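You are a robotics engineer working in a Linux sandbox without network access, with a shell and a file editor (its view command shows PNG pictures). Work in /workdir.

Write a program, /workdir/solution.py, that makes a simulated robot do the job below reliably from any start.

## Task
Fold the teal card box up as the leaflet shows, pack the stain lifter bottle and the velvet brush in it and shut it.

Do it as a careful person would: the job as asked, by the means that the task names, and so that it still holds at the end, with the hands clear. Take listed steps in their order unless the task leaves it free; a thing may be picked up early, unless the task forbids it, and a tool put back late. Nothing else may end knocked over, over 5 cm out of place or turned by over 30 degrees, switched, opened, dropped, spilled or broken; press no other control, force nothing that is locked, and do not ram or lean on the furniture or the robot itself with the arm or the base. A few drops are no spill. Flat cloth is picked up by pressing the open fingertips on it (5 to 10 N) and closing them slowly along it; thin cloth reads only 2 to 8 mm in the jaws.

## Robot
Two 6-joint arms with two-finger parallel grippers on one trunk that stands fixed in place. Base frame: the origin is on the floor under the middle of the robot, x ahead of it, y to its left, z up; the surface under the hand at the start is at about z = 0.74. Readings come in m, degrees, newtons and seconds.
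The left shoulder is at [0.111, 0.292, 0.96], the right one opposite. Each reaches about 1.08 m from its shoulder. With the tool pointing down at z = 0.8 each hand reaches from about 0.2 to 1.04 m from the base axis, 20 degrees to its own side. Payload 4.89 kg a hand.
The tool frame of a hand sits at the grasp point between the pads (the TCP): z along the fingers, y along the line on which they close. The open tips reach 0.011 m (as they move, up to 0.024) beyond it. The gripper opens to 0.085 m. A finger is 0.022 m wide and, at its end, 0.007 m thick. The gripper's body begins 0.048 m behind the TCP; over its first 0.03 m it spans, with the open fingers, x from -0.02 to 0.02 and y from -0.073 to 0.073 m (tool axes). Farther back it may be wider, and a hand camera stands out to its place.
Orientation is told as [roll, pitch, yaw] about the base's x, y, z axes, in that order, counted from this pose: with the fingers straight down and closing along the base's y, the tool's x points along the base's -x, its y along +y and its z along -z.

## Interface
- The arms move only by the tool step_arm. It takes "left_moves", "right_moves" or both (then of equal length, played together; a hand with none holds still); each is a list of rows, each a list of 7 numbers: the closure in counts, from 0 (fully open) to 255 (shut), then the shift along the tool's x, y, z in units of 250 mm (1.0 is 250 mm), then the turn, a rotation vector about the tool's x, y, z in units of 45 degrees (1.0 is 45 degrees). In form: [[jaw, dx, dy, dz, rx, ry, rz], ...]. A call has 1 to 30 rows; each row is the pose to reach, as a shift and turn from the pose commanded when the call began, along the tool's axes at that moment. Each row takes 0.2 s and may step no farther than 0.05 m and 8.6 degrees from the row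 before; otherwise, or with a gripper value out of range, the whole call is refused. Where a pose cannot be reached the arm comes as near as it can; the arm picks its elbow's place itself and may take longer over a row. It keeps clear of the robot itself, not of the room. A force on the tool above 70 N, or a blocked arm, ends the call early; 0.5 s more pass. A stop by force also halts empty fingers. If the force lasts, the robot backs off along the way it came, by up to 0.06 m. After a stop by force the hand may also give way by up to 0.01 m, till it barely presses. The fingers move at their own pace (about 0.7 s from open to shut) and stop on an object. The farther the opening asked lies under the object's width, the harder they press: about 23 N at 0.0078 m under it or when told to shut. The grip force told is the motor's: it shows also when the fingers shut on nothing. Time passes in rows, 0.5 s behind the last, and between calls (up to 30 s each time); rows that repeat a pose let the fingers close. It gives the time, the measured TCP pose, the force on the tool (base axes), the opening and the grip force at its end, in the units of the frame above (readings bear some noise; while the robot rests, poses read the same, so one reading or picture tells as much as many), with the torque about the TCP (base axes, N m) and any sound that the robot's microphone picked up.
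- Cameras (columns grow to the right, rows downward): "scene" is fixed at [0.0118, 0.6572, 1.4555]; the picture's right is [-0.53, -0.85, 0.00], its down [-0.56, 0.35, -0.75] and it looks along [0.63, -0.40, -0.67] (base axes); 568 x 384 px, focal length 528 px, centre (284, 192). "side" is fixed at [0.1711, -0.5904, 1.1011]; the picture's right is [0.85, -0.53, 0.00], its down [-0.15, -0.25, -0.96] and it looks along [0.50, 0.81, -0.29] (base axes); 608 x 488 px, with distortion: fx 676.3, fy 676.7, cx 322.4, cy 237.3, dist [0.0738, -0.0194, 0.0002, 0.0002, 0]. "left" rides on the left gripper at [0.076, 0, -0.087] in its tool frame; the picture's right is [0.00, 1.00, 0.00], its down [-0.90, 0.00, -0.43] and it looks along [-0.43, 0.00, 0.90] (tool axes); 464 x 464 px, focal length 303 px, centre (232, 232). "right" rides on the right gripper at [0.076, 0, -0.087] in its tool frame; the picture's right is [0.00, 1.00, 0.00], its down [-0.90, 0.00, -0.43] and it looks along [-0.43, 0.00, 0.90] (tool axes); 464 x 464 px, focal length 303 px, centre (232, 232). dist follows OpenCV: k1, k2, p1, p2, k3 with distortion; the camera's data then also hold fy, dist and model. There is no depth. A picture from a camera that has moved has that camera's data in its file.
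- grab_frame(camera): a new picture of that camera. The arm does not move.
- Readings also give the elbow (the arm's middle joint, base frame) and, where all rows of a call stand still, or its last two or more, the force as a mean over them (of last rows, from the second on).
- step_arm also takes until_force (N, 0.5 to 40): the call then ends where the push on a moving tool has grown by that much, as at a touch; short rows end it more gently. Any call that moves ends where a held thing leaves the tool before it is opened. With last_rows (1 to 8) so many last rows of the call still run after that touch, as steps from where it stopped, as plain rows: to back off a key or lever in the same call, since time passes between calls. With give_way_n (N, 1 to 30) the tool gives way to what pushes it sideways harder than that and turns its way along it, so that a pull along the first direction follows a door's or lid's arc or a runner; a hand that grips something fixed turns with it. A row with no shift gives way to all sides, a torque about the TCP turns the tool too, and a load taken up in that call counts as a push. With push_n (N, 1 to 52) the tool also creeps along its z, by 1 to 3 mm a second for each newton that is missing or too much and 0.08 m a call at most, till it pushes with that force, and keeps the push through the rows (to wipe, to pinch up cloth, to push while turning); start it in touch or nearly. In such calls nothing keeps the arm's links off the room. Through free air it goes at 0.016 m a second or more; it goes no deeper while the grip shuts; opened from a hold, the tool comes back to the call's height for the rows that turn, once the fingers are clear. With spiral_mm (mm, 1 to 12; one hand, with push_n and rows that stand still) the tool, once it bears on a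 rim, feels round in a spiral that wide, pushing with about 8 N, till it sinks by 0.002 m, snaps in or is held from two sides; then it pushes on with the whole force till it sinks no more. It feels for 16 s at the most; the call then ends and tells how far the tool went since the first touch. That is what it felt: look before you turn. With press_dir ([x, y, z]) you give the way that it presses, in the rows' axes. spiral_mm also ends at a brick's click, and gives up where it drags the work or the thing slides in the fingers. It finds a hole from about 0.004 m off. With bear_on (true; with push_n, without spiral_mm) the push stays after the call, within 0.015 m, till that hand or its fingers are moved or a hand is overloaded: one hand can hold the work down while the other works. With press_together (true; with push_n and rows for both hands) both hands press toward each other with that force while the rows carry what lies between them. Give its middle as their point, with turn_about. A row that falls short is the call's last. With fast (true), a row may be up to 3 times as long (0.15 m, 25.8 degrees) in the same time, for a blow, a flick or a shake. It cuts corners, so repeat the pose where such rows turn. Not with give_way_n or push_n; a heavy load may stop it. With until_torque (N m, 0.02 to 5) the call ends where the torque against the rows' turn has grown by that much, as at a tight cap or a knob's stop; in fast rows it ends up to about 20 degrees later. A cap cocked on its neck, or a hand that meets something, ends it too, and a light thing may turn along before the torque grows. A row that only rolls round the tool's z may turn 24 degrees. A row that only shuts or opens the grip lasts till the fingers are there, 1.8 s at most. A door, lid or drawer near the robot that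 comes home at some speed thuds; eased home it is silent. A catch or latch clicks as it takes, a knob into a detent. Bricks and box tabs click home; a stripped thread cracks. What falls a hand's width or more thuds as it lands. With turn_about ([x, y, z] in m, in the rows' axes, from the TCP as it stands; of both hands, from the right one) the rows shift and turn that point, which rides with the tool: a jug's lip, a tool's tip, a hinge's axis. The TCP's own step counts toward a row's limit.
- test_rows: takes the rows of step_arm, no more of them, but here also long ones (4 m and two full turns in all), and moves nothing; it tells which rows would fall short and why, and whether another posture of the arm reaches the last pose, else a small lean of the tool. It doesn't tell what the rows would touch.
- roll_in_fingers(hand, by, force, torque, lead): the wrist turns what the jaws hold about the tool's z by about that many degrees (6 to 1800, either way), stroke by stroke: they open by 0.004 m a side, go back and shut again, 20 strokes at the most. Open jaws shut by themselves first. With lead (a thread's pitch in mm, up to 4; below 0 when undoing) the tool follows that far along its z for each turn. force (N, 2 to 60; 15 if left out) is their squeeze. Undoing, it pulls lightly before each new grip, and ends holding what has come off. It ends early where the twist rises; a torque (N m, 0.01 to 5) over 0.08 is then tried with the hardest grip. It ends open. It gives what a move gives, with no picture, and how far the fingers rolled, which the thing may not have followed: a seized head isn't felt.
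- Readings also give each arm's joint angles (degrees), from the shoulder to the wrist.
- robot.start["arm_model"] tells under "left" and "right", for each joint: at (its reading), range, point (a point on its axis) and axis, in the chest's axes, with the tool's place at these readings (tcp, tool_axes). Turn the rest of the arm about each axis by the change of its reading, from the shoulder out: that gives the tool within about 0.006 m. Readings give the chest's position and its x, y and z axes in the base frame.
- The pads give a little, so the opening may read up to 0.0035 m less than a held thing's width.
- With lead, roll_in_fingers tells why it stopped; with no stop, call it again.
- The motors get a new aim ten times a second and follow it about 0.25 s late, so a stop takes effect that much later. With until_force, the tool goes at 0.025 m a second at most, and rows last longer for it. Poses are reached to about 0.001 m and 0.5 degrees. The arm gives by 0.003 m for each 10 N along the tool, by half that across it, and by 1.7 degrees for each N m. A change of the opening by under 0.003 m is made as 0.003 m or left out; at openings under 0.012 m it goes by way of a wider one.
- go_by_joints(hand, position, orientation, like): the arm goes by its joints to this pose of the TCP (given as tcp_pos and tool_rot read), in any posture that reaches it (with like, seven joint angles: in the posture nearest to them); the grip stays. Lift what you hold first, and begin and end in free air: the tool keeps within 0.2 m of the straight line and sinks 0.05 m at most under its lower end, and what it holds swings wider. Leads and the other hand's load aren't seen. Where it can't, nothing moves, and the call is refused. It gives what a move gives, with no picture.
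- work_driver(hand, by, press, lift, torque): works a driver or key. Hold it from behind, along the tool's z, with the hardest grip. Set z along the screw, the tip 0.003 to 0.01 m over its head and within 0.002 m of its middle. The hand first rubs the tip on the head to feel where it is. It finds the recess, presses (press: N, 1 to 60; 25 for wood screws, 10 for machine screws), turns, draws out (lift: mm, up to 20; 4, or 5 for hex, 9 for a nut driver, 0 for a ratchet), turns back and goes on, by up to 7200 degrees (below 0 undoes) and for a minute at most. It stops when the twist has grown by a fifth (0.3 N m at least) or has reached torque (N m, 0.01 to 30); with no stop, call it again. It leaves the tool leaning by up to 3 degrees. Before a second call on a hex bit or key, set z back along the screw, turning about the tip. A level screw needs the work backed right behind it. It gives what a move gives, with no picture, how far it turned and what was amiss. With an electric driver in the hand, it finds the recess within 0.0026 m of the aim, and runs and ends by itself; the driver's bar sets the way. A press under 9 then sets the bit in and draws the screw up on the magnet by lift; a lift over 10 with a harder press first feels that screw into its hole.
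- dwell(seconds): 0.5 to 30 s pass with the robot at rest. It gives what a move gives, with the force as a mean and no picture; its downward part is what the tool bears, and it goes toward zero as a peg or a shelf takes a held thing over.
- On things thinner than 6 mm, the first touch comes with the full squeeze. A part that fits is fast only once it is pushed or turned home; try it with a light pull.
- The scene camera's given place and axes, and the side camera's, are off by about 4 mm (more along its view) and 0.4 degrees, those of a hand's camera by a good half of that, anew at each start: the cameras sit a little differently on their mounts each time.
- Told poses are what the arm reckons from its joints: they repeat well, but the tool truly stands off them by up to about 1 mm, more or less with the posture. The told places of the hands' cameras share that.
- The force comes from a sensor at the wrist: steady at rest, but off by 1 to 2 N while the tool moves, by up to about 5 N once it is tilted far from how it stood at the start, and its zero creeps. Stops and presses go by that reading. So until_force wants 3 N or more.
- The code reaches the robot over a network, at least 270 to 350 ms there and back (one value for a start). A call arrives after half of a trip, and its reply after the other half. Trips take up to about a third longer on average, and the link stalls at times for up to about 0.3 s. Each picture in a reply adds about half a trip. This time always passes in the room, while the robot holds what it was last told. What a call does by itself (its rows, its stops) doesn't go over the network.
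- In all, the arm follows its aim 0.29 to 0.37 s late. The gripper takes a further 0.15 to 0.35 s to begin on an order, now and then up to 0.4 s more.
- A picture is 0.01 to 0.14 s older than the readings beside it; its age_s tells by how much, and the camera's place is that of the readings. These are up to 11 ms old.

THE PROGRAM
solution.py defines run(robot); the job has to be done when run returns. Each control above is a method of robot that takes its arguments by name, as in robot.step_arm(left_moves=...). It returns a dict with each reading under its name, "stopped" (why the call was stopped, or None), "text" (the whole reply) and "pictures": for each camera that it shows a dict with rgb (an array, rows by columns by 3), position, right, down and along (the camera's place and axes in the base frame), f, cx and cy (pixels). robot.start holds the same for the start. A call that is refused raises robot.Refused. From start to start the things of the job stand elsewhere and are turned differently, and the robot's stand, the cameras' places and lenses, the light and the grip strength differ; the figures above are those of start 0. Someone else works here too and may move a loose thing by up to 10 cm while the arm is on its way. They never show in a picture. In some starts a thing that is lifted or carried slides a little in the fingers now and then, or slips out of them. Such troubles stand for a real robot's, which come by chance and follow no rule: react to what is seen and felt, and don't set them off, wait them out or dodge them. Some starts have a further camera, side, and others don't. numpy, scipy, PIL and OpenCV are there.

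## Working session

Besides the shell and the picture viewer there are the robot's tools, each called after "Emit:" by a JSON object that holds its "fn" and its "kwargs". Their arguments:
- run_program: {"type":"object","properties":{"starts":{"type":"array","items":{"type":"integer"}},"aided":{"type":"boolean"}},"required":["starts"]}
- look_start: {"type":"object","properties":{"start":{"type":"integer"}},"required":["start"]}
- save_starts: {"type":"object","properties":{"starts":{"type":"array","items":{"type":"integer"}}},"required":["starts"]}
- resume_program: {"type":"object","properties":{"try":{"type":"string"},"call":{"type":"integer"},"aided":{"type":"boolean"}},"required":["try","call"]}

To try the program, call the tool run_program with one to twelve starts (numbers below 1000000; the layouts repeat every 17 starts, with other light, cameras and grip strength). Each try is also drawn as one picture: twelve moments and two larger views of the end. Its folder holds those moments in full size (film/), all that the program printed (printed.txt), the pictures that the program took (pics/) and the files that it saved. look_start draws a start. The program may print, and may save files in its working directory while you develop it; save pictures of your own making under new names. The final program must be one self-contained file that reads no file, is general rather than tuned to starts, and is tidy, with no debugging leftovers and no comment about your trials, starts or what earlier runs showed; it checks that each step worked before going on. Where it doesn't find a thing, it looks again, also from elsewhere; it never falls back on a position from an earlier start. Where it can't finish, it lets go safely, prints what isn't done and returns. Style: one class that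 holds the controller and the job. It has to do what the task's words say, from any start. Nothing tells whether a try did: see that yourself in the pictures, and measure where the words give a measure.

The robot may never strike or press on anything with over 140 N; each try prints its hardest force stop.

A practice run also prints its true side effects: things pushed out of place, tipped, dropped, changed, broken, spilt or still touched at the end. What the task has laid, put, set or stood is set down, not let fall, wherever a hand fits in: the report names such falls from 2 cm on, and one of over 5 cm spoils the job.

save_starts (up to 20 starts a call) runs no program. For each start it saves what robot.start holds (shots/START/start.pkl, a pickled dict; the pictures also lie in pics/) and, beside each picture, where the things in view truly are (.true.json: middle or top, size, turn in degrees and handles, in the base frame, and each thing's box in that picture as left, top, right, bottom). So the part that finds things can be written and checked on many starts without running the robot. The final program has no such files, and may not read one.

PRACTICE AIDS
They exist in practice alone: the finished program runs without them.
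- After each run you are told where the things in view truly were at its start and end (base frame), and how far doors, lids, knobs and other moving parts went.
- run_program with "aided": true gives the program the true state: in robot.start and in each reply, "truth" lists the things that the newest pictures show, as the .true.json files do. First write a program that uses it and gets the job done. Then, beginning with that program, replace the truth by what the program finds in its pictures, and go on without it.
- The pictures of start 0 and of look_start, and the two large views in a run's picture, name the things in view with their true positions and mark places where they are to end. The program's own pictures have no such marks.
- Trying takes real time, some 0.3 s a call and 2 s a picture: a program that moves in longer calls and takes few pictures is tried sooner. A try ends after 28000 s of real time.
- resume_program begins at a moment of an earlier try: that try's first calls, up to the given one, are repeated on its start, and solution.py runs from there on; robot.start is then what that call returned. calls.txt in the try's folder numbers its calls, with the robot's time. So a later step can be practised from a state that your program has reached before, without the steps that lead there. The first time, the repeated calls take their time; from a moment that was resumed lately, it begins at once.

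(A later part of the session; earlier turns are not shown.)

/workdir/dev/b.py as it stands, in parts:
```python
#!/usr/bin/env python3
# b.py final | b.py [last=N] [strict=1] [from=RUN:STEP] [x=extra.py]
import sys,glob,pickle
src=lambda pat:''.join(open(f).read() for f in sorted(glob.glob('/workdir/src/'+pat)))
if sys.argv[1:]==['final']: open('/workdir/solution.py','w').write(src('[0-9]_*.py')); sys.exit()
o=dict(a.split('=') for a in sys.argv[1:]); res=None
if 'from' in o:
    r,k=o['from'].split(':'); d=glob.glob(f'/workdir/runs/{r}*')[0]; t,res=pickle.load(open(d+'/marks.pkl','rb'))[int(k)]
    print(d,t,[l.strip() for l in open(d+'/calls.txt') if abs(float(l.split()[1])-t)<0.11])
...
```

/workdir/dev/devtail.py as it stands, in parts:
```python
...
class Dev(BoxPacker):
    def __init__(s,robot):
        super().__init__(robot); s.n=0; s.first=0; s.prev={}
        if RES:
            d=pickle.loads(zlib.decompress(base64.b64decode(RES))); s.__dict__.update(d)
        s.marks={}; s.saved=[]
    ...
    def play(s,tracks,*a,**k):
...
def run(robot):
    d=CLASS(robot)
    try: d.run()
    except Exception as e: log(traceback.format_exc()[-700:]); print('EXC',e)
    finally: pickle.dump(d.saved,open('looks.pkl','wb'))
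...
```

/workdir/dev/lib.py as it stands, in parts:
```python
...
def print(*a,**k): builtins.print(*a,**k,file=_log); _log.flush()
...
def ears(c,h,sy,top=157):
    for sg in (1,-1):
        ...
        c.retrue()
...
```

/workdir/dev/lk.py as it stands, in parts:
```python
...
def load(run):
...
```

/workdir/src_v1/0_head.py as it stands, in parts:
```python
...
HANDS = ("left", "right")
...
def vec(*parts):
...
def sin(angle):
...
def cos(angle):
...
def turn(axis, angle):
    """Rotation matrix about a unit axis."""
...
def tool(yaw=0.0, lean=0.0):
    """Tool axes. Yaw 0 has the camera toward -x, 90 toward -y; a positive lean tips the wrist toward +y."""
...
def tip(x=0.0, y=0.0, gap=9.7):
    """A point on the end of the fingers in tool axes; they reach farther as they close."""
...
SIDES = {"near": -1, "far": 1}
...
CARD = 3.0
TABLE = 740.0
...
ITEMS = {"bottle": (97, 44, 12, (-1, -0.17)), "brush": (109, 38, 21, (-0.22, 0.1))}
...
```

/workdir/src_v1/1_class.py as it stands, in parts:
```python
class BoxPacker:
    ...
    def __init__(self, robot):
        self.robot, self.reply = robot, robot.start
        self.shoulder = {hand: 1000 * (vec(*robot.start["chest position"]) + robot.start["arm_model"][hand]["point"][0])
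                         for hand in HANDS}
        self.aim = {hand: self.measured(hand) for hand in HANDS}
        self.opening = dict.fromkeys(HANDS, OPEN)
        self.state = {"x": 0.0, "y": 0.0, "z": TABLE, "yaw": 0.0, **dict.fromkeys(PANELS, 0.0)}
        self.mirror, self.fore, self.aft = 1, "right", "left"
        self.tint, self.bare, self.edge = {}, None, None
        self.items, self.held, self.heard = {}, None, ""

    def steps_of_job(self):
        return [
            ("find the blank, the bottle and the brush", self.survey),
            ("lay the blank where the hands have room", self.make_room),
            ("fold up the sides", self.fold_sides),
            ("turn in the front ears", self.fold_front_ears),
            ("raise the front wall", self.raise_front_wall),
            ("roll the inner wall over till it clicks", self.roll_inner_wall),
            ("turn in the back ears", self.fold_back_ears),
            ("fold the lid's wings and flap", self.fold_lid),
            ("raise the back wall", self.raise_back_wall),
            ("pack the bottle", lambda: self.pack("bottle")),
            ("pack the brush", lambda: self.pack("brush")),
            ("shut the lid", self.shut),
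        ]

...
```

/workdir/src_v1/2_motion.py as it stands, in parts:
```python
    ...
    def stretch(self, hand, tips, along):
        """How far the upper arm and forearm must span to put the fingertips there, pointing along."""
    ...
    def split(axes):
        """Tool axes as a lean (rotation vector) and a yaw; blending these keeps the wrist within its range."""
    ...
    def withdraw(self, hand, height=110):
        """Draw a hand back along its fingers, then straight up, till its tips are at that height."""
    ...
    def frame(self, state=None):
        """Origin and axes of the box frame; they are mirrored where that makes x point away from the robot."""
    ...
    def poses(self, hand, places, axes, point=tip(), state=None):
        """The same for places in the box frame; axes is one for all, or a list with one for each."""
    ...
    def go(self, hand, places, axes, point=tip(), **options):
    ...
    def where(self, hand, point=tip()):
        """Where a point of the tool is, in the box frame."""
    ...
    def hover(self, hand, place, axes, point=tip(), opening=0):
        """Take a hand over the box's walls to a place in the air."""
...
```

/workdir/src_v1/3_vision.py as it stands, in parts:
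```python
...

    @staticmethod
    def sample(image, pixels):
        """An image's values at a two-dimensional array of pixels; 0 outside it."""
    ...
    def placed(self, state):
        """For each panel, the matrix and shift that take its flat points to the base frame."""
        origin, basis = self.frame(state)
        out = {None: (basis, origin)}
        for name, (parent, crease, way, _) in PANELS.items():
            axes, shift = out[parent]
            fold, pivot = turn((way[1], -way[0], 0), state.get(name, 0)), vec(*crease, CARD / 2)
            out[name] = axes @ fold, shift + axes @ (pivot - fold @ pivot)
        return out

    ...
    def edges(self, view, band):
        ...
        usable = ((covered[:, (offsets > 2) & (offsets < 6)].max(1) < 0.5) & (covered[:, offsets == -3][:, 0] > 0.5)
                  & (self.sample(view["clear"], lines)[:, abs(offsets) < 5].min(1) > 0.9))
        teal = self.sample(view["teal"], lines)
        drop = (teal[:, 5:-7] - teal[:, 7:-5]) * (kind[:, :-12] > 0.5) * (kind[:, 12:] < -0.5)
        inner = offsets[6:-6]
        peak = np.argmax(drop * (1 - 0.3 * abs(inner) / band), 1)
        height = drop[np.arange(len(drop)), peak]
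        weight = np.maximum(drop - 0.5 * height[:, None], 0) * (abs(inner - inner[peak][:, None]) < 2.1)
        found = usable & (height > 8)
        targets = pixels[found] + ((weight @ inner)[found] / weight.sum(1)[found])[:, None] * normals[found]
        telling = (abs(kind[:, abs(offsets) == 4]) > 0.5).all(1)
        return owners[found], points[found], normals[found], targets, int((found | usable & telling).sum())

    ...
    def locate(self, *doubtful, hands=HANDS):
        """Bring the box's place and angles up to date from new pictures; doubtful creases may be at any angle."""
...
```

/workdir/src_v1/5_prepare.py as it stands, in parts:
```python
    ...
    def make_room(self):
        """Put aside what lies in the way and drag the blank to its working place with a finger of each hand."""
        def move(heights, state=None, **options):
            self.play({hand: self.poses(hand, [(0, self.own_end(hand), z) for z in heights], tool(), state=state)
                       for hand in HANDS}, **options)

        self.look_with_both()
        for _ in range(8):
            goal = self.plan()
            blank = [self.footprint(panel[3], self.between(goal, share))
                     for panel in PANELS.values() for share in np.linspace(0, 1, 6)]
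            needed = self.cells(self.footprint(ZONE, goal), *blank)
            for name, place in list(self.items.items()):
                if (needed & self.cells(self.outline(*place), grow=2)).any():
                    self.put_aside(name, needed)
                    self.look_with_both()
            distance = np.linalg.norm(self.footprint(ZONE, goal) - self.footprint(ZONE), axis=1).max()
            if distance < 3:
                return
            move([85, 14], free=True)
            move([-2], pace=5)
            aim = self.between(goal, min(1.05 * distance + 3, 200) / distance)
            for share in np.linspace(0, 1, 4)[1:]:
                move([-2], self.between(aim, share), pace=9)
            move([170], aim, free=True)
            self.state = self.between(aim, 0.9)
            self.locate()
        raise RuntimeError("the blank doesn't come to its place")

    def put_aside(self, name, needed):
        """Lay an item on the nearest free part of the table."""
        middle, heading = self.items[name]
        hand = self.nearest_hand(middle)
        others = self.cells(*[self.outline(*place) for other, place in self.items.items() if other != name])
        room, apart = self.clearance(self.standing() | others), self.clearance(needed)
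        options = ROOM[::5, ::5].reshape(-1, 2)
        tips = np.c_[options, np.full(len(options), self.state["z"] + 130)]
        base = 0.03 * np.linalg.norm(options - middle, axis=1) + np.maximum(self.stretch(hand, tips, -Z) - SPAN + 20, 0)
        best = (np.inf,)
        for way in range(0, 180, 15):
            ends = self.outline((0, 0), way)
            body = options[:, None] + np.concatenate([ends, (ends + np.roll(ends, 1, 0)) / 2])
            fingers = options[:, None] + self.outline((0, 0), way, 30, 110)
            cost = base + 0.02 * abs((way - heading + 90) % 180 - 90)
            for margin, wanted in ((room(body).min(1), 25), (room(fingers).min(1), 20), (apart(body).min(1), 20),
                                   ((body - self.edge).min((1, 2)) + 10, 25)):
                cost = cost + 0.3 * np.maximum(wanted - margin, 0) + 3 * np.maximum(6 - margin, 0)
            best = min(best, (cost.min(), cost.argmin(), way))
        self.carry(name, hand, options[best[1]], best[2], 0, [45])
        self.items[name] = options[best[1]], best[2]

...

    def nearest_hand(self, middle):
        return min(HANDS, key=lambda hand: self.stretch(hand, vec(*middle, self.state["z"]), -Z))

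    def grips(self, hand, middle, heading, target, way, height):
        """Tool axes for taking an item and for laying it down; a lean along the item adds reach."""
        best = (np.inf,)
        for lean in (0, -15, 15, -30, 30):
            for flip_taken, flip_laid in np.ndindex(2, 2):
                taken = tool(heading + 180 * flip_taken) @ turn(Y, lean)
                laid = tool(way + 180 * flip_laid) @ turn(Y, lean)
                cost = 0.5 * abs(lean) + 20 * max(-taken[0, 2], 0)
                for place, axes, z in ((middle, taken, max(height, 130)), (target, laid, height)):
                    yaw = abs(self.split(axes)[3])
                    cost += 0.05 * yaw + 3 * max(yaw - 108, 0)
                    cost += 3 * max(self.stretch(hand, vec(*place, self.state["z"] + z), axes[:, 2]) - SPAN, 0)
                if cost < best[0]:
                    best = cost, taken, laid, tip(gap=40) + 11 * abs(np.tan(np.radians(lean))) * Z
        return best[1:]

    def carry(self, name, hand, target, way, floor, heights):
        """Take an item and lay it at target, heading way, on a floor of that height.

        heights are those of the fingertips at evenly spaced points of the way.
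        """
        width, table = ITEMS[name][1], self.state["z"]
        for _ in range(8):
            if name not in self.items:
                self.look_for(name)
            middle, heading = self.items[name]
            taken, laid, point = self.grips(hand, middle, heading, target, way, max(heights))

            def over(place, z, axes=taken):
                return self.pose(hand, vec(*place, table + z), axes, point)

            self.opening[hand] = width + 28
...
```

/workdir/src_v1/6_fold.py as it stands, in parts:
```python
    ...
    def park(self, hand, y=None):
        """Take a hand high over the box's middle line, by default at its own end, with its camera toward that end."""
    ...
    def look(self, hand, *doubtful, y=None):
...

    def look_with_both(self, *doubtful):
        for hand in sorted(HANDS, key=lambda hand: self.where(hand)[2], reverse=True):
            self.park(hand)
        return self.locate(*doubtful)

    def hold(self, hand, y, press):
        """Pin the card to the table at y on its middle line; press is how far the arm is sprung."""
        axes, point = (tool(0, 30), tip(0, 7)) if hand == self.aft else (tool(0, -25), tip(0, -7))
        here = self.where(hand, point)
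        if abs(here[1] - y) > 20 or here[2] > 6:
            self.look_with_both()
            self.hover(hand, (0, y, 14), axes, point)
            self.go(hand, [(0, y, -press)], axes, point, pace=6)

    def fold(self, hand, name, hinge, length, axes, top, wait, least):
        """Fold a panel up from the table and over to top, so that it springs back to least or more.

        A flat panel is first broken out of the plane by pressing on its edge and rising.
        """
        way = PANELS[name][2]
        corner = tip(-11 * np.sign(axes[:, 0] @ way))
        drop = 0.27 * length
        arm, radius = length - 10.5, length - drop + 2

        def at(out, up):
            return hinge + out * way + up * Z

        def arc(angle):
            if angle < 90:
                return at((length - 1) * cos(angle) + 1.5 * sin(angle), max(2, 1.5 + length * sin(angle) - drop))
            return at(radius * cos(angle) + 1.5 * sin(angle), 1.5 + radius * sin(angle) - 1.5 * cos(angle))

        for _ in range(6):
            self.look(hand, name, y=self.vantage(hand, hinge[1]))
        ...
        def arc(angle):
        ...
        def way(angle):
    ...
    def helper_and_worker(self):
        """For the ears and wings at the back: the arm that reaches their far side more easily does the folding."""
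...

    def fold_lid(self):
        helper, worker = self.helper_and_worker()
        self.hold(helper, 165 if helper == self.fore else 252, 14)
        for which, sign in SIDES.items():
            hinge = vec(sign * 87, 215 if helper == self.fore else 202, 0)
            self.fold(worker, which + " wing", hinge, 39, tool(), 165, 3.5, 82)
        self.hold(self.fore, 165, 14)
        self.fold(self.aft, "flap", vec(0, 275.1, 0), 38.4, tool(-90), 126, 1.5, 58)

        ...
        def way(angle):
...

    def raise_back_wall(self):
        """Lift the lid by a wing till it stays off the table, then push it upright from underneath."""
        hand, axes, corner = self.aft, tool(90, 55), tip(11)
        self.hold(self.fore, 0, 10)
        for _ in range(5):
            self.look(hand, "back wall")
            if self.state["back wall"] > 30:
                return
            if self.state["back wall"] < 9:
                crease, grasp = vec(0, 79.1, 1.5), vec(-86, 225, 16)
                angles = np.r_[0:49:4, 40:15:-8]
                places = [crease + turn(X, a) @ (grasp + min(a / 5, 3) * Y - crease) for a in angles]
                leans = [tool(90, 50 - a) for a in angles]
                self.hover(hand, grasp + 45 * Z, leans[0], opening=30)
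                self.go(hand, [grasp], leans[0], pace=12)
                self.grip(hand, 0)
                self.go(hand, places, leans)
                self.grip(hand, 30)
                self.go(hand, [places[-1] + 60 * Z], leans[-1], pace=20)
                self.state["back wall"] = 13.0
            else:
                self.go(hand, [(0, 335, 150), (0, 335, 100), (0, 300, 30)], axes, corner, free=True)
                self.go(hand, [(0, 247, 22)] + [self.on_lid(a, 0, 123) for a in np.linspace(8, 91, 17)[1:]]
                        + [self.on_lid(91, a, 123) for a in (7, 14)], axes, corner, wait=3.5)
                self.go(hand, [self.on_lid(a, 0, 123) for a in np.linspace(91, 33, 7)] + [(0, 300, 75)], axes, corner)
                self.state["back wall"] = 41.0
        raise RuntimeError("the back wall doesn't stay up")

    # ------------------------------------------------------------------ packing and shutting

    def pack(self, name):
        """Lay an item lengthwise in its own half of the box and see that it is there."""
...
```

```bash
cd /workdir && python3 - <<'E'
def sub(p,*pairs):
    s=open(p).read()
    for a,b in pairs:
        assert s.count(a)>=1,(p,a); s=s.replace(a,b)
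    open(p,'w').write(s)
def between(p,a,b,new):
    s=open(p).read(); i=s.index(a); j=s.index(b,i+1) if b else len(s); open(p,'w').write(s[:i]+new+s[j:])
sub('src/1_class.py',('''            ("fold the lid's wings and flap", self.fold_lid),
            ("raise the back wall", self.raise_back_wall),
''','''            ("raise the back wall", self.raise_back_wall),
            ("fold the lid's wings and flap", self.fold_lid),
'''),('self.items, self.held, self.heard = {}, None, ""','self.items, self.held, self.heard, self.way_up = {}, None, "", {}'))
sub('src/3_vision.py',('''        out = {None: (basis, origin)}
''','''        rock, pivot = turn(X, -state.get("rocked", 0) * state["back wall"]), vec(0, 79.1, CARD / 2)
        out = {None: (basis @ rock, origin + basis @ (pivot - rock @ pivot))}
'''))
between('src/6_fold.py','    def look_with_both','    def fold(self','''    def look_with_both(self, *doubtful):
        self.release()
        for hand in sorted(HANDS, key=lambda hand: self.where(hand)[2], reverse=True):
            self.park(hand)
        return self.locate(*doubtful)

    def hold(self, hand, y, press):
        """Pin the card to the table at y on its middle line; press is how far the arm is sprung.

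        Pinning the raised lid rocks the tray up, so the finger then goes down along the lid's arc.
        """
        lean = 30 if hand == self.aft else -25
        point, radius = tip(0, 7 * np.sign(lean)), y - 79.1
        if np.linalg.norm(self.where(hand, point) - (0, y, 2)) < 20:
            return
        self.look_with_both()
        rocks = radius > 0 and self.state["back wall"] > 5
        angles = np.linspace(self.state["back wall"] + 5, 0, 8) if rocks else [0]
        places = [(0, 79.1 + radius * cos(a), 12 + radius * sin(a)) for a in angles]
        leans = [tool(0, min(lean, 30 - 0.6 * a)) for a in angles]
        self.hover(hand, places[0], leans[0], point)
        self.way_up = {hand: self.poses(hand, places, leans, point)[::-1]}
        self.state["rocked"] = int(rocks)
        self.go(hand, places, leans, point, pace=12)
        self.go(hand, [(0, y, -press)], leans[-1], point, pace=6)

    def release(self):
        """Lift the finger that pins the card, gently, the way it came down."""
        way_up, self.way_up, self.state["rocked"] = self.way_up, {}, 0
        if way_up:
            self.play(way_up, pace=8, free=True)

''')
between('src/6_fold.py','    def fold_lid','    @staticmethod\n    def on_lid','''    def raise_back_wall(self):
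        """Lift the flat lid by its far edge, lean in underneath and push the back wall against its ears."""
        hand, corner = self.aft, tip(-11)

        def swing(angles, radii, **options):
            self.go(hand, [(0, 79.1 + r * cos(a) + 1.5 * sin(a), r * sin(a) - 0.5) for a, r in zip(angles, radii)],
                    [tool(-90, np.clip(1.2 * (a - 8), 0, 50)) for a in angles], corner, **options)

        for _ in range(4):
            self.hold(self.fore, 0, 14)
            self.look(hand, "back wall")
            if self.state["back wall"] > 30:
                return
            self.hover(hand, (0, 321, 8), tool(-90), corner)
            swing((0, 0, 4, 8), (242, 229, 229, 229), pace=4)
            angles = np.linspace(12, 101, 20)
            swing(angles, np.interp(angles, (8, 30, 65), (229, 220, 171)), pace=20, wait=3.5)
            swing((90, 80, 70, 60, 50, 40, 33, 30), [171] * 7 + [260], pace=20)
            self.state["back wall"] = 41.0
        raise RuntimeError("the back wall doesn't stay up")

    def fold_lid(self):
        helper, worker = self.helper_and_worker()
        self.hold(helper, 165 if helper == self.fore else 252, 14)
        for which, sign in SIDES.items():
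            hinge = vec(sign * 87, 215 if helper == self.fore else 202, 0)
            self.fold(worker, which + " wing", hinge, 39, tool(), 165, 3.5, 82)
        self.hold(self.fore, 165, 14)
        self.fold(self.aft, "flap", vec(0, 275.1, 0), 38.4, tool(-90), 126, 1.5, 58)

''')
s=open('src/6_fold.py').read(); i=s.rindex('    def raise_back_wall'); j=s.index('    # ------------------------------------------------------------------ packing'); open('src/6_fold.py','w').write(s[:i]+s[j:])
between('src/5_prepare.py','    def nearest_hand','    def grips','''    def carrier(self, *places):
        """The hand that reaches these places best without going far onto the other's side."""
        tips = np.c_[places, np.full(len(places), self.state["z"] + 100)]
        across = {"left": 120 - tips[:, 1].min(), "right": tips[:, 1].max() - 400}
        return min(HANDS, key=lambda hand: self.stretch(hand, tips, -Z).max() + max(across[hand], 0))

    def stand_by(self, hand):
        """Take a hand out of the other's way."""
        self.withdraw(hand, 205)
        self.play({hand: [(vec(470, 680 if hand == "left" else -250, TABLE + 300), tool())]}, free=True)

''')
sub('src/5_prepare.py',('hand = self.nearest_hand(middle)','hand = self.carrier(middle)'),
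('''        width, table = ITEMS[name][1], self.state["z"]
''','''        width, table = ITEMS[name][1], self.state["z"]
        self.stand_by(HANDS[hand == "left"])
'''),('min(1.05 * distance + 3, 200)','min(1.25 * distance + 3, 150)'),('self.between(aim, 0.9)','self.between(aim, 0.65)'),('''        for _ in range(8):
            goal''','''        for _ in range(10):
            goal'''))
sub('src/6_fold.py',('hand = self.nearest_hand(middle)','hand = self.carrier(middle, target)'))
E
sed -i 's/s.__dict__.update(d)/s.__dict__.update(d)/' dev/devtail.py
python3 dev/b.py strict=1 from=039:7
```

```text
/workdir/runs/039_start4 367.2 ['153 367.2 s step_arm']
```

Emit:
{"fn": "resume_program", "kwargs": {"try": "039_start4", "call": 153, "aided": true}}

```text
start 4: the program ran to its end; ended at 412 s after 18 calls; force stops 0; side effects: care box is still touched; care box roll is still touched; picture: runs/041_start4/film.png
truly, at the start (base frame, m): teal card box middle [0.632, 0.276, 0.741], turned -175.0 degrees; stain lifter bottle middle [0.557, 0.537, 0.75], turned 8.0 degrees; teal card box inside top [0.632, 0.274, 0.743], turned -175.0 degrees; velvet brush middle [0.729, -0.105, 0.751], turned 94.0 degrees; teal card box right front ear middle [0.507, 0.369, 0.741], turned to -0.0 degrees (shut 90.0, open 0.0); teal card box inner wall middle [0.617, 0.433, 0.741], turned to 0.0 degrees (shut 90.0, open 0.0); teal card box wall top middle [0.62, 0.406, 0.741], turned to -0.0 degrees (shut 90.0, open 0.0); teal card box front wall middle [0.622, 0.379, 0.741], turned to -0.0 degrees (shut 90.0, open 0.0); teal card box lid flap middle [0.66, -0.018, 0.741], turned to 0.0 degrees (shut 90.0, open 0.0); scrap tray middle [0.535,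 0.715, 0.755], turned -90.0 degrees; teal card box right lid wing middle [0.546, 0.063, 0.741], turned to 0.0 degrees (shut 90.0, open 0.0); teal card box right side middle [0.517, 0.265, 0.741], turned to 0.0 degrees (shut 90.0, open 0.0); teal card box lid middle [0.651, 0.075, 0.741], turned to 0.0 degrees (shut 90.0, open 0.0); teal card box right back ear middle [0.527, 0.163, 0.741], turned to 0.0 degrees (shut 90.0, open 0.0); teal card box back wall middle [0.642, 0.173, 0.741], turned to -0.0 degrees (shut 90.0, open 0.0); teal card box left lid wing middle [0.756, 0.082, 0.741], turned to 0.0 degrees (shut 90.0, open 0.0)
truly, at the end (base frame, m): teal card box middle [0.617, 0.278, 0.741], turned -179.0 degrees; stain lifter bottle middle [0.557, 0.537, 0.75], turned 8.0 degrees; teal card box inside top [0.617, 0.276, 0.743], turned -179.0 degrees; velvet brush middle [0.729, -0.105, 0.751], turned 94.0 degrees; teal card box inner wall middle [0.616, 0.35, 0.766], turned to 88.9 degrees (shut 90.0, open 0.0); teal card box front wall middle [0.616, 0.357, 0.766], turned to 89.4 degrees (shut 90.0, open 0.0); teal card box wall top middle [0.616, 0.354, 0.79], turned to 90.2 degrees (shut 90.0, open 0.0); teal card box left side middle [0.709, 0.279, 0.766], turned to 89.2 degrees (shut 90.0, open 0.0); teal card box right side middle [0.526, 0.277, 0.766], turned to 89.2 degrees (shut 90.0, open 0.0); teal card box left front ear middle [0.679, 0.354, 0.766], turned to 89.6 degrees (shut 90.0, open 0.0); teal card box right front ear middle [0.554, 0.353, 0.766], turned to 89.6 degrees (shut 90.0, open 0.0); teal card box left back ear middle [0.683, 0.203, 0.766], turned to 91.2 degrees (shut 90.0, open 0.0); teal card box lid flap middle [0.62, 0.052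, 0.88], turned to 1.4 degrees (shut 90.0, open 0.0); teal card box right back ear middle [0.553, 0.201, 0.766], turned to 90.6 degrees (shut 90.0, open 0.0); teal card box back wall middle [0.619, 0.174, 0.743], turned to 2.9 degrees (shut 90.0, open 0.0); teal card box lid middle [0.619, 0.107, 0.804], turned to 51.0 degrees (shut 90.0, open 0.0)
truly, parts that move: teal card box right front ear turns from 90 (shut) to 0 (open) degrees: -0 at the start, -44 to 159.6 on the way, 89.6 at the end; teal card box inner wall turns from 90 (shut) to 0 (open) degrees: 0 at the start, 0 to 108.2 on the way, 88.9 at the end; teal card box wall top turns from 90 (shut) to 0 (open) degrees: -0 at the start, -0.1 to 90.2 on the way, 90.2 at the end; teal card box front wall turns from 90 (shut) to 0 (open) degrees: -0 at the start, -0 to 91.3 on the way, 89.4 at the end; teal card box lid flap turns from 90 (shut) to 0 (open) degrees: 0 at the start, 0 to 1.5 on the way, 1.4 at the end; teal card box right lid wing turns from 90 (shut) to 0 (open) degrees: 0 at the start, 0 to 0.2 on the way, 0.2 at the end; teal card box right side turns from 90 (shut) to 0 (open) degrees: 0 at the start, 0 to 150.7 on the way, 89.2 at the end; teal card box lid turns from 90 (shut) to 0 (open) degrees: 0 at the start, -0.6 to 99.9 on the way, 51 at the end
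EXC the box doesn't look as expected
```

```bash
cd /workdir; cat $(dev/L)/log.txt | cut -c1-160 | grep -v "^  .*\]   $" | sed 's/iw=10.(89)//'
```

```text
== 7 raise the back wall 367.2
L0 err [ 0.6  0.6 -0.1] [[107, 119], [121, 121]] iw=99(89) 0.2s
L1 err [ 0.7  0.7 -0. ] [[127, 127]] iw=99(89) bw=0(0) 0.2s
   395.8 B [ -0.2 321.6  31.3] f[-1.2 12.4  1.6] bw=2 ld=7  
   405.2 B [ -0.9  55.3 159.7] f[-1.2  2.4 -1.2] bw=16 ld=100 fl=2  
   410.0 B [  0.2 315.3 124.3] f[-0.1  0.4 -0.7] bw=3 ld=51  
L2 err [-1.1  2.7 -0.2] [[8, 12]] iw=99(89) bw=41(3) ld=0(51) 1.0s
!! the box doesn't look as expected
~~~~~~~~~^^^^^^^^^^^^^^^^^^^^^^^^^
  File "solution.py", line 1113, in locate
    try: return super().locate(*d,**k)
                ~~~~~~~~~~~~~~^^^^^^^^
  File "solution.py", line 447, in locate
    raise RuntimeError("the box doesn't look as expected")
RuntimeError: the box doesn't look as expected

During handling of the above exception, another exception occurred:

Traceback (most recent call last):
  File "solution.py", line 1141, in run
    try: d.run()
         ~~~~~^^
  File "solution.py", line 125, in run
    step()
    ~~~~^^
  File "solution.py", line 1135, in g
    if STRICT: raise SystemError(e)
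               ^^^^^^^^^^^^^^^^^^^^
SystemError: the box doesn't look as expected
```

```bash
cd /workdir && cat > dev/ed.py <<'E'
def sub(p,*pairs):
    p='/workdir/src/'+p; s=open(p).read()
    for a,b in pairs:
        assert s.count(a)>=1,(p,a); s=s.replace(a,b)
    open(p,'w').write(s)
def between(p,a,b,new):
    p='/workdir/src/'+p; s=open(p).read(); i=s.index(a); j=s.index(b,i+1) if b else len(s); open(p,'w').write(s[:i]+new+s[j:])
E
python3 - <<'E'
import sys; sys.path.insert(0,'/workdir/dev')
from ed import *
between('6_fold.py','    def hold(self','    def release','''    def hold(self, hand, y, press):
        """Pin the card to the table at y on its middle line; press is how far the arm is sprung.

        Pinning the raised lid rocks the tray up, so the finger then goes down along the lid's arc.
        """
        lean = 35 if hand == self.aft else -25
        point, radius = tip(0, 7 * np.sign(lean)), y - 79.1
        if np.linalg.norm(self.where(hand, point) - (0, y, 2)) < 15:
            return
        self.look_with_both()
        angles = np.linspace(self.state["back wall"] + 5, 0, 8) if radius > 0 and self.state["back wall"] > 5 else [0]
        places = [(0, 79.1 + radius * cos(a), 12 + radius * sin(a)) for a in angles]
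        leans = [tool(0, min(lean, 35 - 0.7 * a)) for a in angles]
        self.hover(hand, places[0], leans[0], point)
        self.way_up = {hand: self.poses(hand, places[::-1] + [places[0] + 70 * Z], leans[::-1] + leans[:1], point)}
        self.state["rocked"] = int(radius > 0)
        self.go(hand, places, leans, point, pace=12)
        self.go(hand, [(0, y, -press)], leans[-1], point, pace=6)

''')
between('6_fold.py','    def raise_back_wall','    def fold_lid','''    def raise_back_wall(self):
        """Pin the back wall and rock the tray up against it, so that no other crease can give instead."""
        hand, axes, corner = self.fore, tool(90), tip(-11)

        def arc(angles):
            return [(0, 79.1 - (154 - a / 6) * cos(a), (154 - a / 6) * sin(a) - 0.5) for a in angles]

        for _ in range(4):
            self.hold(self.aft, 100, 20)
            self.look(hand, "back wall")
            if self.state["back wall"] > 30:
                return
            self.hover(hand, (0, -92, 8), axes, corner)
            self.go(hand, [(0, -88, -0.5)] + arc((0, 5, 10)), axes, corner, pace=4)
            self.go(hand, arc(np.linspace(15, 92, 16)), axes, corner, pace=20, wait=3.5)
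            self.go(hand, arc(np.linspace(85, 35, 6)) + [(0, -80, 100), (0, -90, 160)], axes, corner, pace=20)
            self.state["back wall"] = 41.0
        raise RuntimeError("the back wall doesn't stay up")

''')
E
sed -i 's/log(traceback.format_exc()\[-700:\])/log("" if isinstance(e,SystemError) else traceback.format_exc()[-700:])/' dev/devtail.py
python3 dev/b.py strict=1 from=039:7
```

```text
/workdir/runs/039_start4 367.2 ['153 367.2 s step_arm']
```

Emit:
{"fn": "resume_program", "kwargs": {"try": "039_start4", "call": 153, "aided": true}}

```text
start 4: the program ran to its end; ended at 422 s after 23 calls; force stops 0; side effects: none; picture: runs/042_start4/film.png
truly, at the start (base frame, m): teal card box middle [0.632, 0.276, 0.741], turned -175.0 degrees; stain lifter bottle middle [0.557, 0.537, 0.75], turned 8.0 degrees; teal card box inside top [0.632, 0.274, 0.743], turned -175.0 degrees; velvet brush middle [0.729, -0.105, 0.751], turned 94.0 degrees; teal card box right front ear middle [0.507, 0.369, 0.741], turned to -0.0 degrees (shut 90.0, open 0.0); teal card box inner wall middle [0.617, 0.433, 0.741], turned to 0.0 degrees (shut 90.0, open 0.0); teal card box wall top middle [0.62, 0.406, 0.741], turned to -0.0 degrees (shut 90.0, open 0.0); teal card box front wall middle [0.622, 0.379, 0.741], turned to -0.0 degrees (shut 90.0, open 0.0); teal card box lid flap middle [0.66, -0.018, 0.741], turned to 0.0 degrees (shut 90.0, open 0.0); scrap tray middle [0.535, 0.715, 0.755], turned -90.0 degrees; teal card box right lid wing middle [0.546, 0.063, 0.741], turned to 0.0 degrees (shut 90.0, open 0.0); teal card box right side middle [0.517, 0.265, 0.741], turned to 0.0 degrees (shut 90.0, open 0.0); teal card box lid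 middle [0.651, 0.075, 0.741], turned to 0.0 degrees (shut 90.0, open 0.0); teal card box right back ear middle [0.527, 0.163, 0.741], turned to 0.0 degrees (shut 90.0, open 0.0); teal card box back wall middle [0.642, 0.173, 0.741], turned to -0.0 degrees (shut 90.0, open 0.0); teal card box left lid wing middle [0.756, 0.082, 0.741], turned to 0.0 degrees (shut 90.0, open 0.0)
truly, at the end (base frame, m): teal card box middle [0.617, 0.256, 0.793], turned -180.0 degrees; stain lifter bottle middle [0.557, 0.537, 0.75], turned 8.0 degrees; teal card box inside top [0.617, 0.253, 0.793], turned -180.0 degrees; velvet brush middle [0.729, -0.105, 0.751], turned 94.0 degrees; teal card box front wall middle [0.617, 0.3, 0.863], turned to 89.4 degrees (shut 90.0, open 0.0); teal card box wall top middle [0.617, 0.282, 0.879], turned to 89.8 degrees (shut 90.0, open 0.0); teal card box lid flap middle [0.618, -0.02, 0.742], turned to 0.2 degrees (shut 90.0, open 0.0); teal card box lid middle [0.618, 0.074, 0.742], turned to -0.0 degrees (shut 90.0, open 0.0); teal card box right side middle [0.525, 0.239, 0.811], turned to 89.2 degrees (shut 90.0, open 0.0); teal card box left side middle [0.709, 0.24, 0.811], turned to 89.2 degrees (shut 90.0, open 0.0); teal card box left lid wing middle [0.723, 0.071, 0.742], turned to 0.2 degrees (shut 90.0, open 0.0); teal card box right lid wing middle [0.512, 0.07, 0.742], turned to 0.2 degrees (shut 90.0, open 0.0); teal card box left back ear middle [0.682, 0.183, 0.762], turned to 90.1 degrees (shut 90.0, open 0.0); teal card box right back ear middle [0.552, 0.182, 0.762], turned to 89.5 degrees (shut 90.0, open 0.0); teal card box back wall middle [0.617, 0.172, 0.742], turned to 40.8 degrees (shut 90.0, open 0.0); box leaflet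 middle [0.933, 0.154, 0.873], turned -93.0 degrees
truly, parts that move: teal card box right front ear turns from 90 (shut) to 0 (open) degrees: -0 at the start, -0 to -0 on the way, -0 at the end; teal card box inner wall turns from 90 (shut) to 0 (open) degrees: 0 at the start, 0 to 89.3 on the way, 89.3 at the end; teal card box wall top turns from 90 (shut) to 0 (open) degrees: -0 at the start, -0 to 90.1 on the way, 89.8 at the end; teal card box front wall turns from 90 (shut) to 0 (open) degrees: -0 at the start, -0 to 89.4 on the way, 89.4 at the end; teal card box lid flap turns from 90 (shut) to 0 (open) degrees: 0 at the start, 0 to 0.2 on the way, 0.2 at the end; teal card box right lid wing turns from 90 (shut) to 0 (open) degrees: 0 at the start, 0 to 0.2 on the way, 0.2 at the end; teal card box right side turns from 90 (shut) to 0 (open) degrees: 0 at the start, 0 to 89.3 on the way, 89.2 at the end; teal card box lid turns from 90 (shut) to 0 (open) degrees: 0 at the start, 0 to 1.3 on the way, -0 at the end
EXC the box doesn't look as expected
```

```bash
cd /workdir; cat $(dev/L)/log.txt | cut -c1-160 | grep -v "^  .*\]   $" | sed 's/iw=[0-9]*(89)//'
```

```text
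== 7 raise the back wall 367.2
L0 err [ 0.5  0.4 -0.1] [[110, 125], [121, 121]]  0.3s
L1 err [0.8 0.8 0.1] [[64, 83]]  bw=0(0) 0.2s
   394.4 F [  1.5 -88.2  26.7] f[  0.8 -18.6   2. ] bw=10  
   403.1 F [  0.5  70.9 138.5] f[ 0.7 -6.7  0.5] bw=91 ld=1 nbe=112 fbe=112  
   407.6 F [  -0.1 -101.   159.3] f[-0.5 -0.   0. ] bw=41 nbe=90 fbe=90  
L2 err [  0.3 -23.9   0.1] [[87, 87]]  bw=42(41) nbe=96(90) 0.1s
== 8 fold the lid's wings and flap 409.9
   414.0 B [-0.7 98.4 86.4] f[-1.1  0.7 -0.8] ld=-0  
L3 err [  0.3 -23.9   0.1] [[24, 50], [7, 187]]  nbe=96(90) 1.7s
!! the box doesn't look as expected
```

```bash
cd /workdir && python3 dev/lk.py 039 17 36 40 true=1 cols=3 sc=1.3 && cp dev/a.png dev/b.png
```

```text
(no output)
```

View /workdir/dev/b.png

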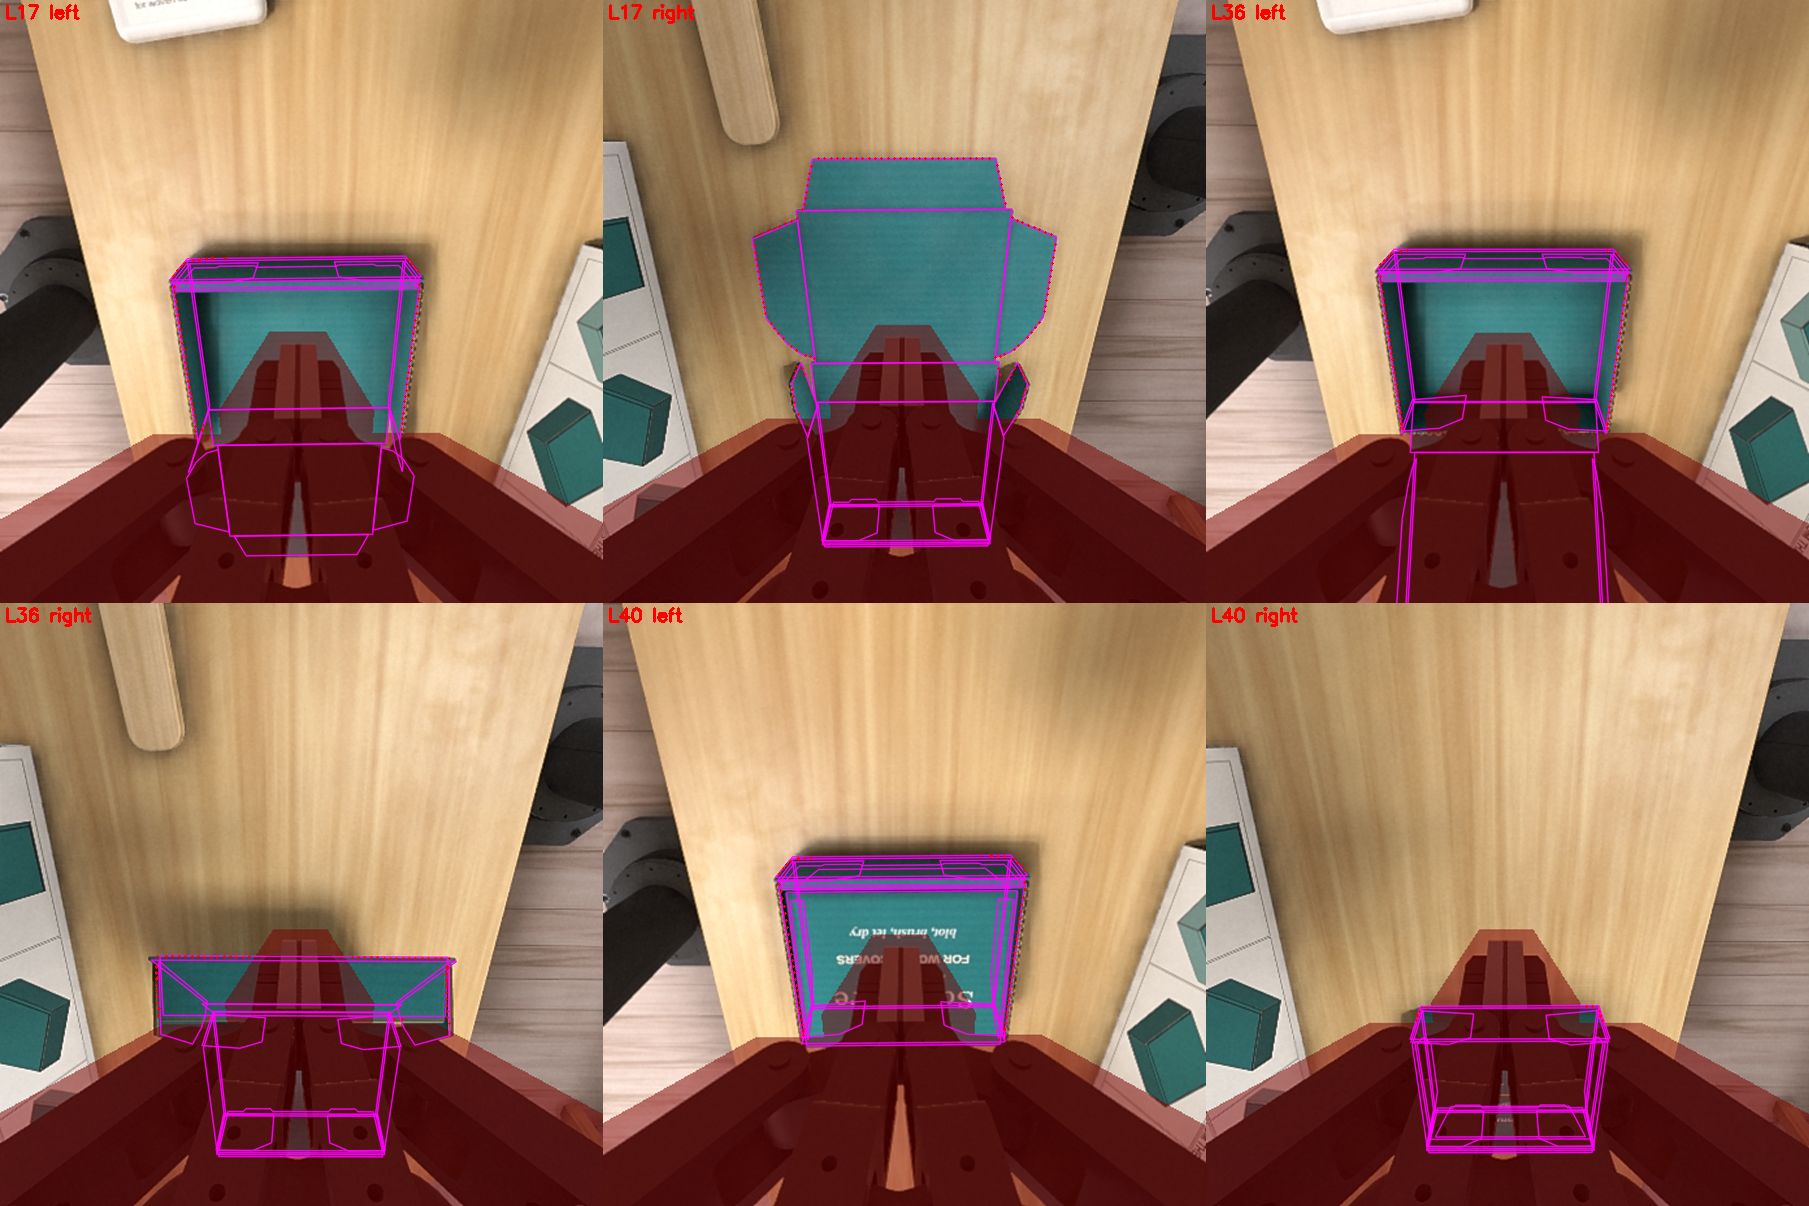

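```bash
cd /workdir && cat > dev/re_.py <<'E'
# re_.py RUN... : rerun locate on saved looks, summary
import sys; sys.path.insert(0,'/workdir/dev')
from lk import *
def redo(l):
    c=J(); c.mirror=l['mirror']; c.state=dict(l['before']); it=iter(l['views'])
    def photo(h):
        v=dict(next(it)); red,green,blue=cv2.split(cv2.GaussianBlur(v['rgb'],(0,0),.8))
        if hasattr(c,'classify'): v.update(c.classify(v['rgb'],v['clear']))
        return v
    c.photo=photo; f=c.fit
    def fit(*a,**k): c.q=f(*a,**k); return c.q
    c.fit=fit; ok=True
    try: c.locate(*l['doubt'],hands=[v['hand'] for v in l['views']])
    except RuntimeError: ok=False
    t=l['true']; e=np.r_[c.frame()[1][:2,:2].T@vec(c.state['x']-t['x'],c.state['y']-t['y']),(c.state['yaw']-t['yaw']+180)%360-180] if 'x' in t else None
    return c,ok,e
if __name__=='__main__':
    for r in sys.argv[1:]:
        for i,l in enumerate(load(r)):
            c,ok,e=redo(l); q=c.q.sum(0)
            if not ok or q[0]<.92*q[1] or (e is not None and abs(e).max()>1.8): print(r,i,ok,c.q.tolist(),e,{n:(round(c.state[n]),round(l['true'].get(n,-99))) for n in l['doubt']})
E
python3 dev/re_.py 039; sed -i 's/found = usable & (height > 8)/found = usable \& (height > 3.5)/' src/3_vision.py; echo; python3 dev/re_.py 039
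```

```text
039 17 True [[69, 103], [121, 121]] [ 0.58  0.49 -0.23] {}
039 28 True [[66, 95], [110, 110]] [0.51 0.71 0.11] {}
039 35 True [[71, 74]] [ 1.1   4.5  -0.17] {'back wall': (43, 41)}
039 36 True [[60, 71], [65, 68]] [1.44 2.53 0.01] {}
039 37 True [[68, 82], [66, 68]] [1.06 1.8  0.06] {}
039 38 True [[59, 69], [67, 69]] [1.03 2.08 0.09] {'back wall': (42, 41)}
039 39 True [[67, 71]] [ 1.15  3.35 -0.04] {}
039 40 True [[123, 139], [13, 13]] [ 0.75  0.62 -0.21] {'lid': (90, 95), 'flap': (86, 85)}

039 16 True [[86, 99]] [0.61 1.14 0.01] {'front wall': (88, 89), 'inner wall': (100, 89)}
039 17 True [[80, 104], [121, 121]] [ 0.55  0.47 -0.22] {}
039 28 True [[78, 99], [111, 111]] [0.41 0.66 0.14] {}
039 32 True [[64, 79], [103, 103]] [0.71 0.62 0.04] {}
039 35 True [[71, 74]] [ 1.11  4.53 -0.17] {'back wall': (43, 41)}
039 36 True [[67, 77], [66, 68]] [1.15 1.88 0.1 ] {}
039 39 True [[70, 73]] [ 1.06  3.31 -0.02] {}
039 40 True [[136, 155], [12, 12]] [ 0.68  0.28 -0.18] {'lid': (90, 95), 'flap': (86, 85)}
```

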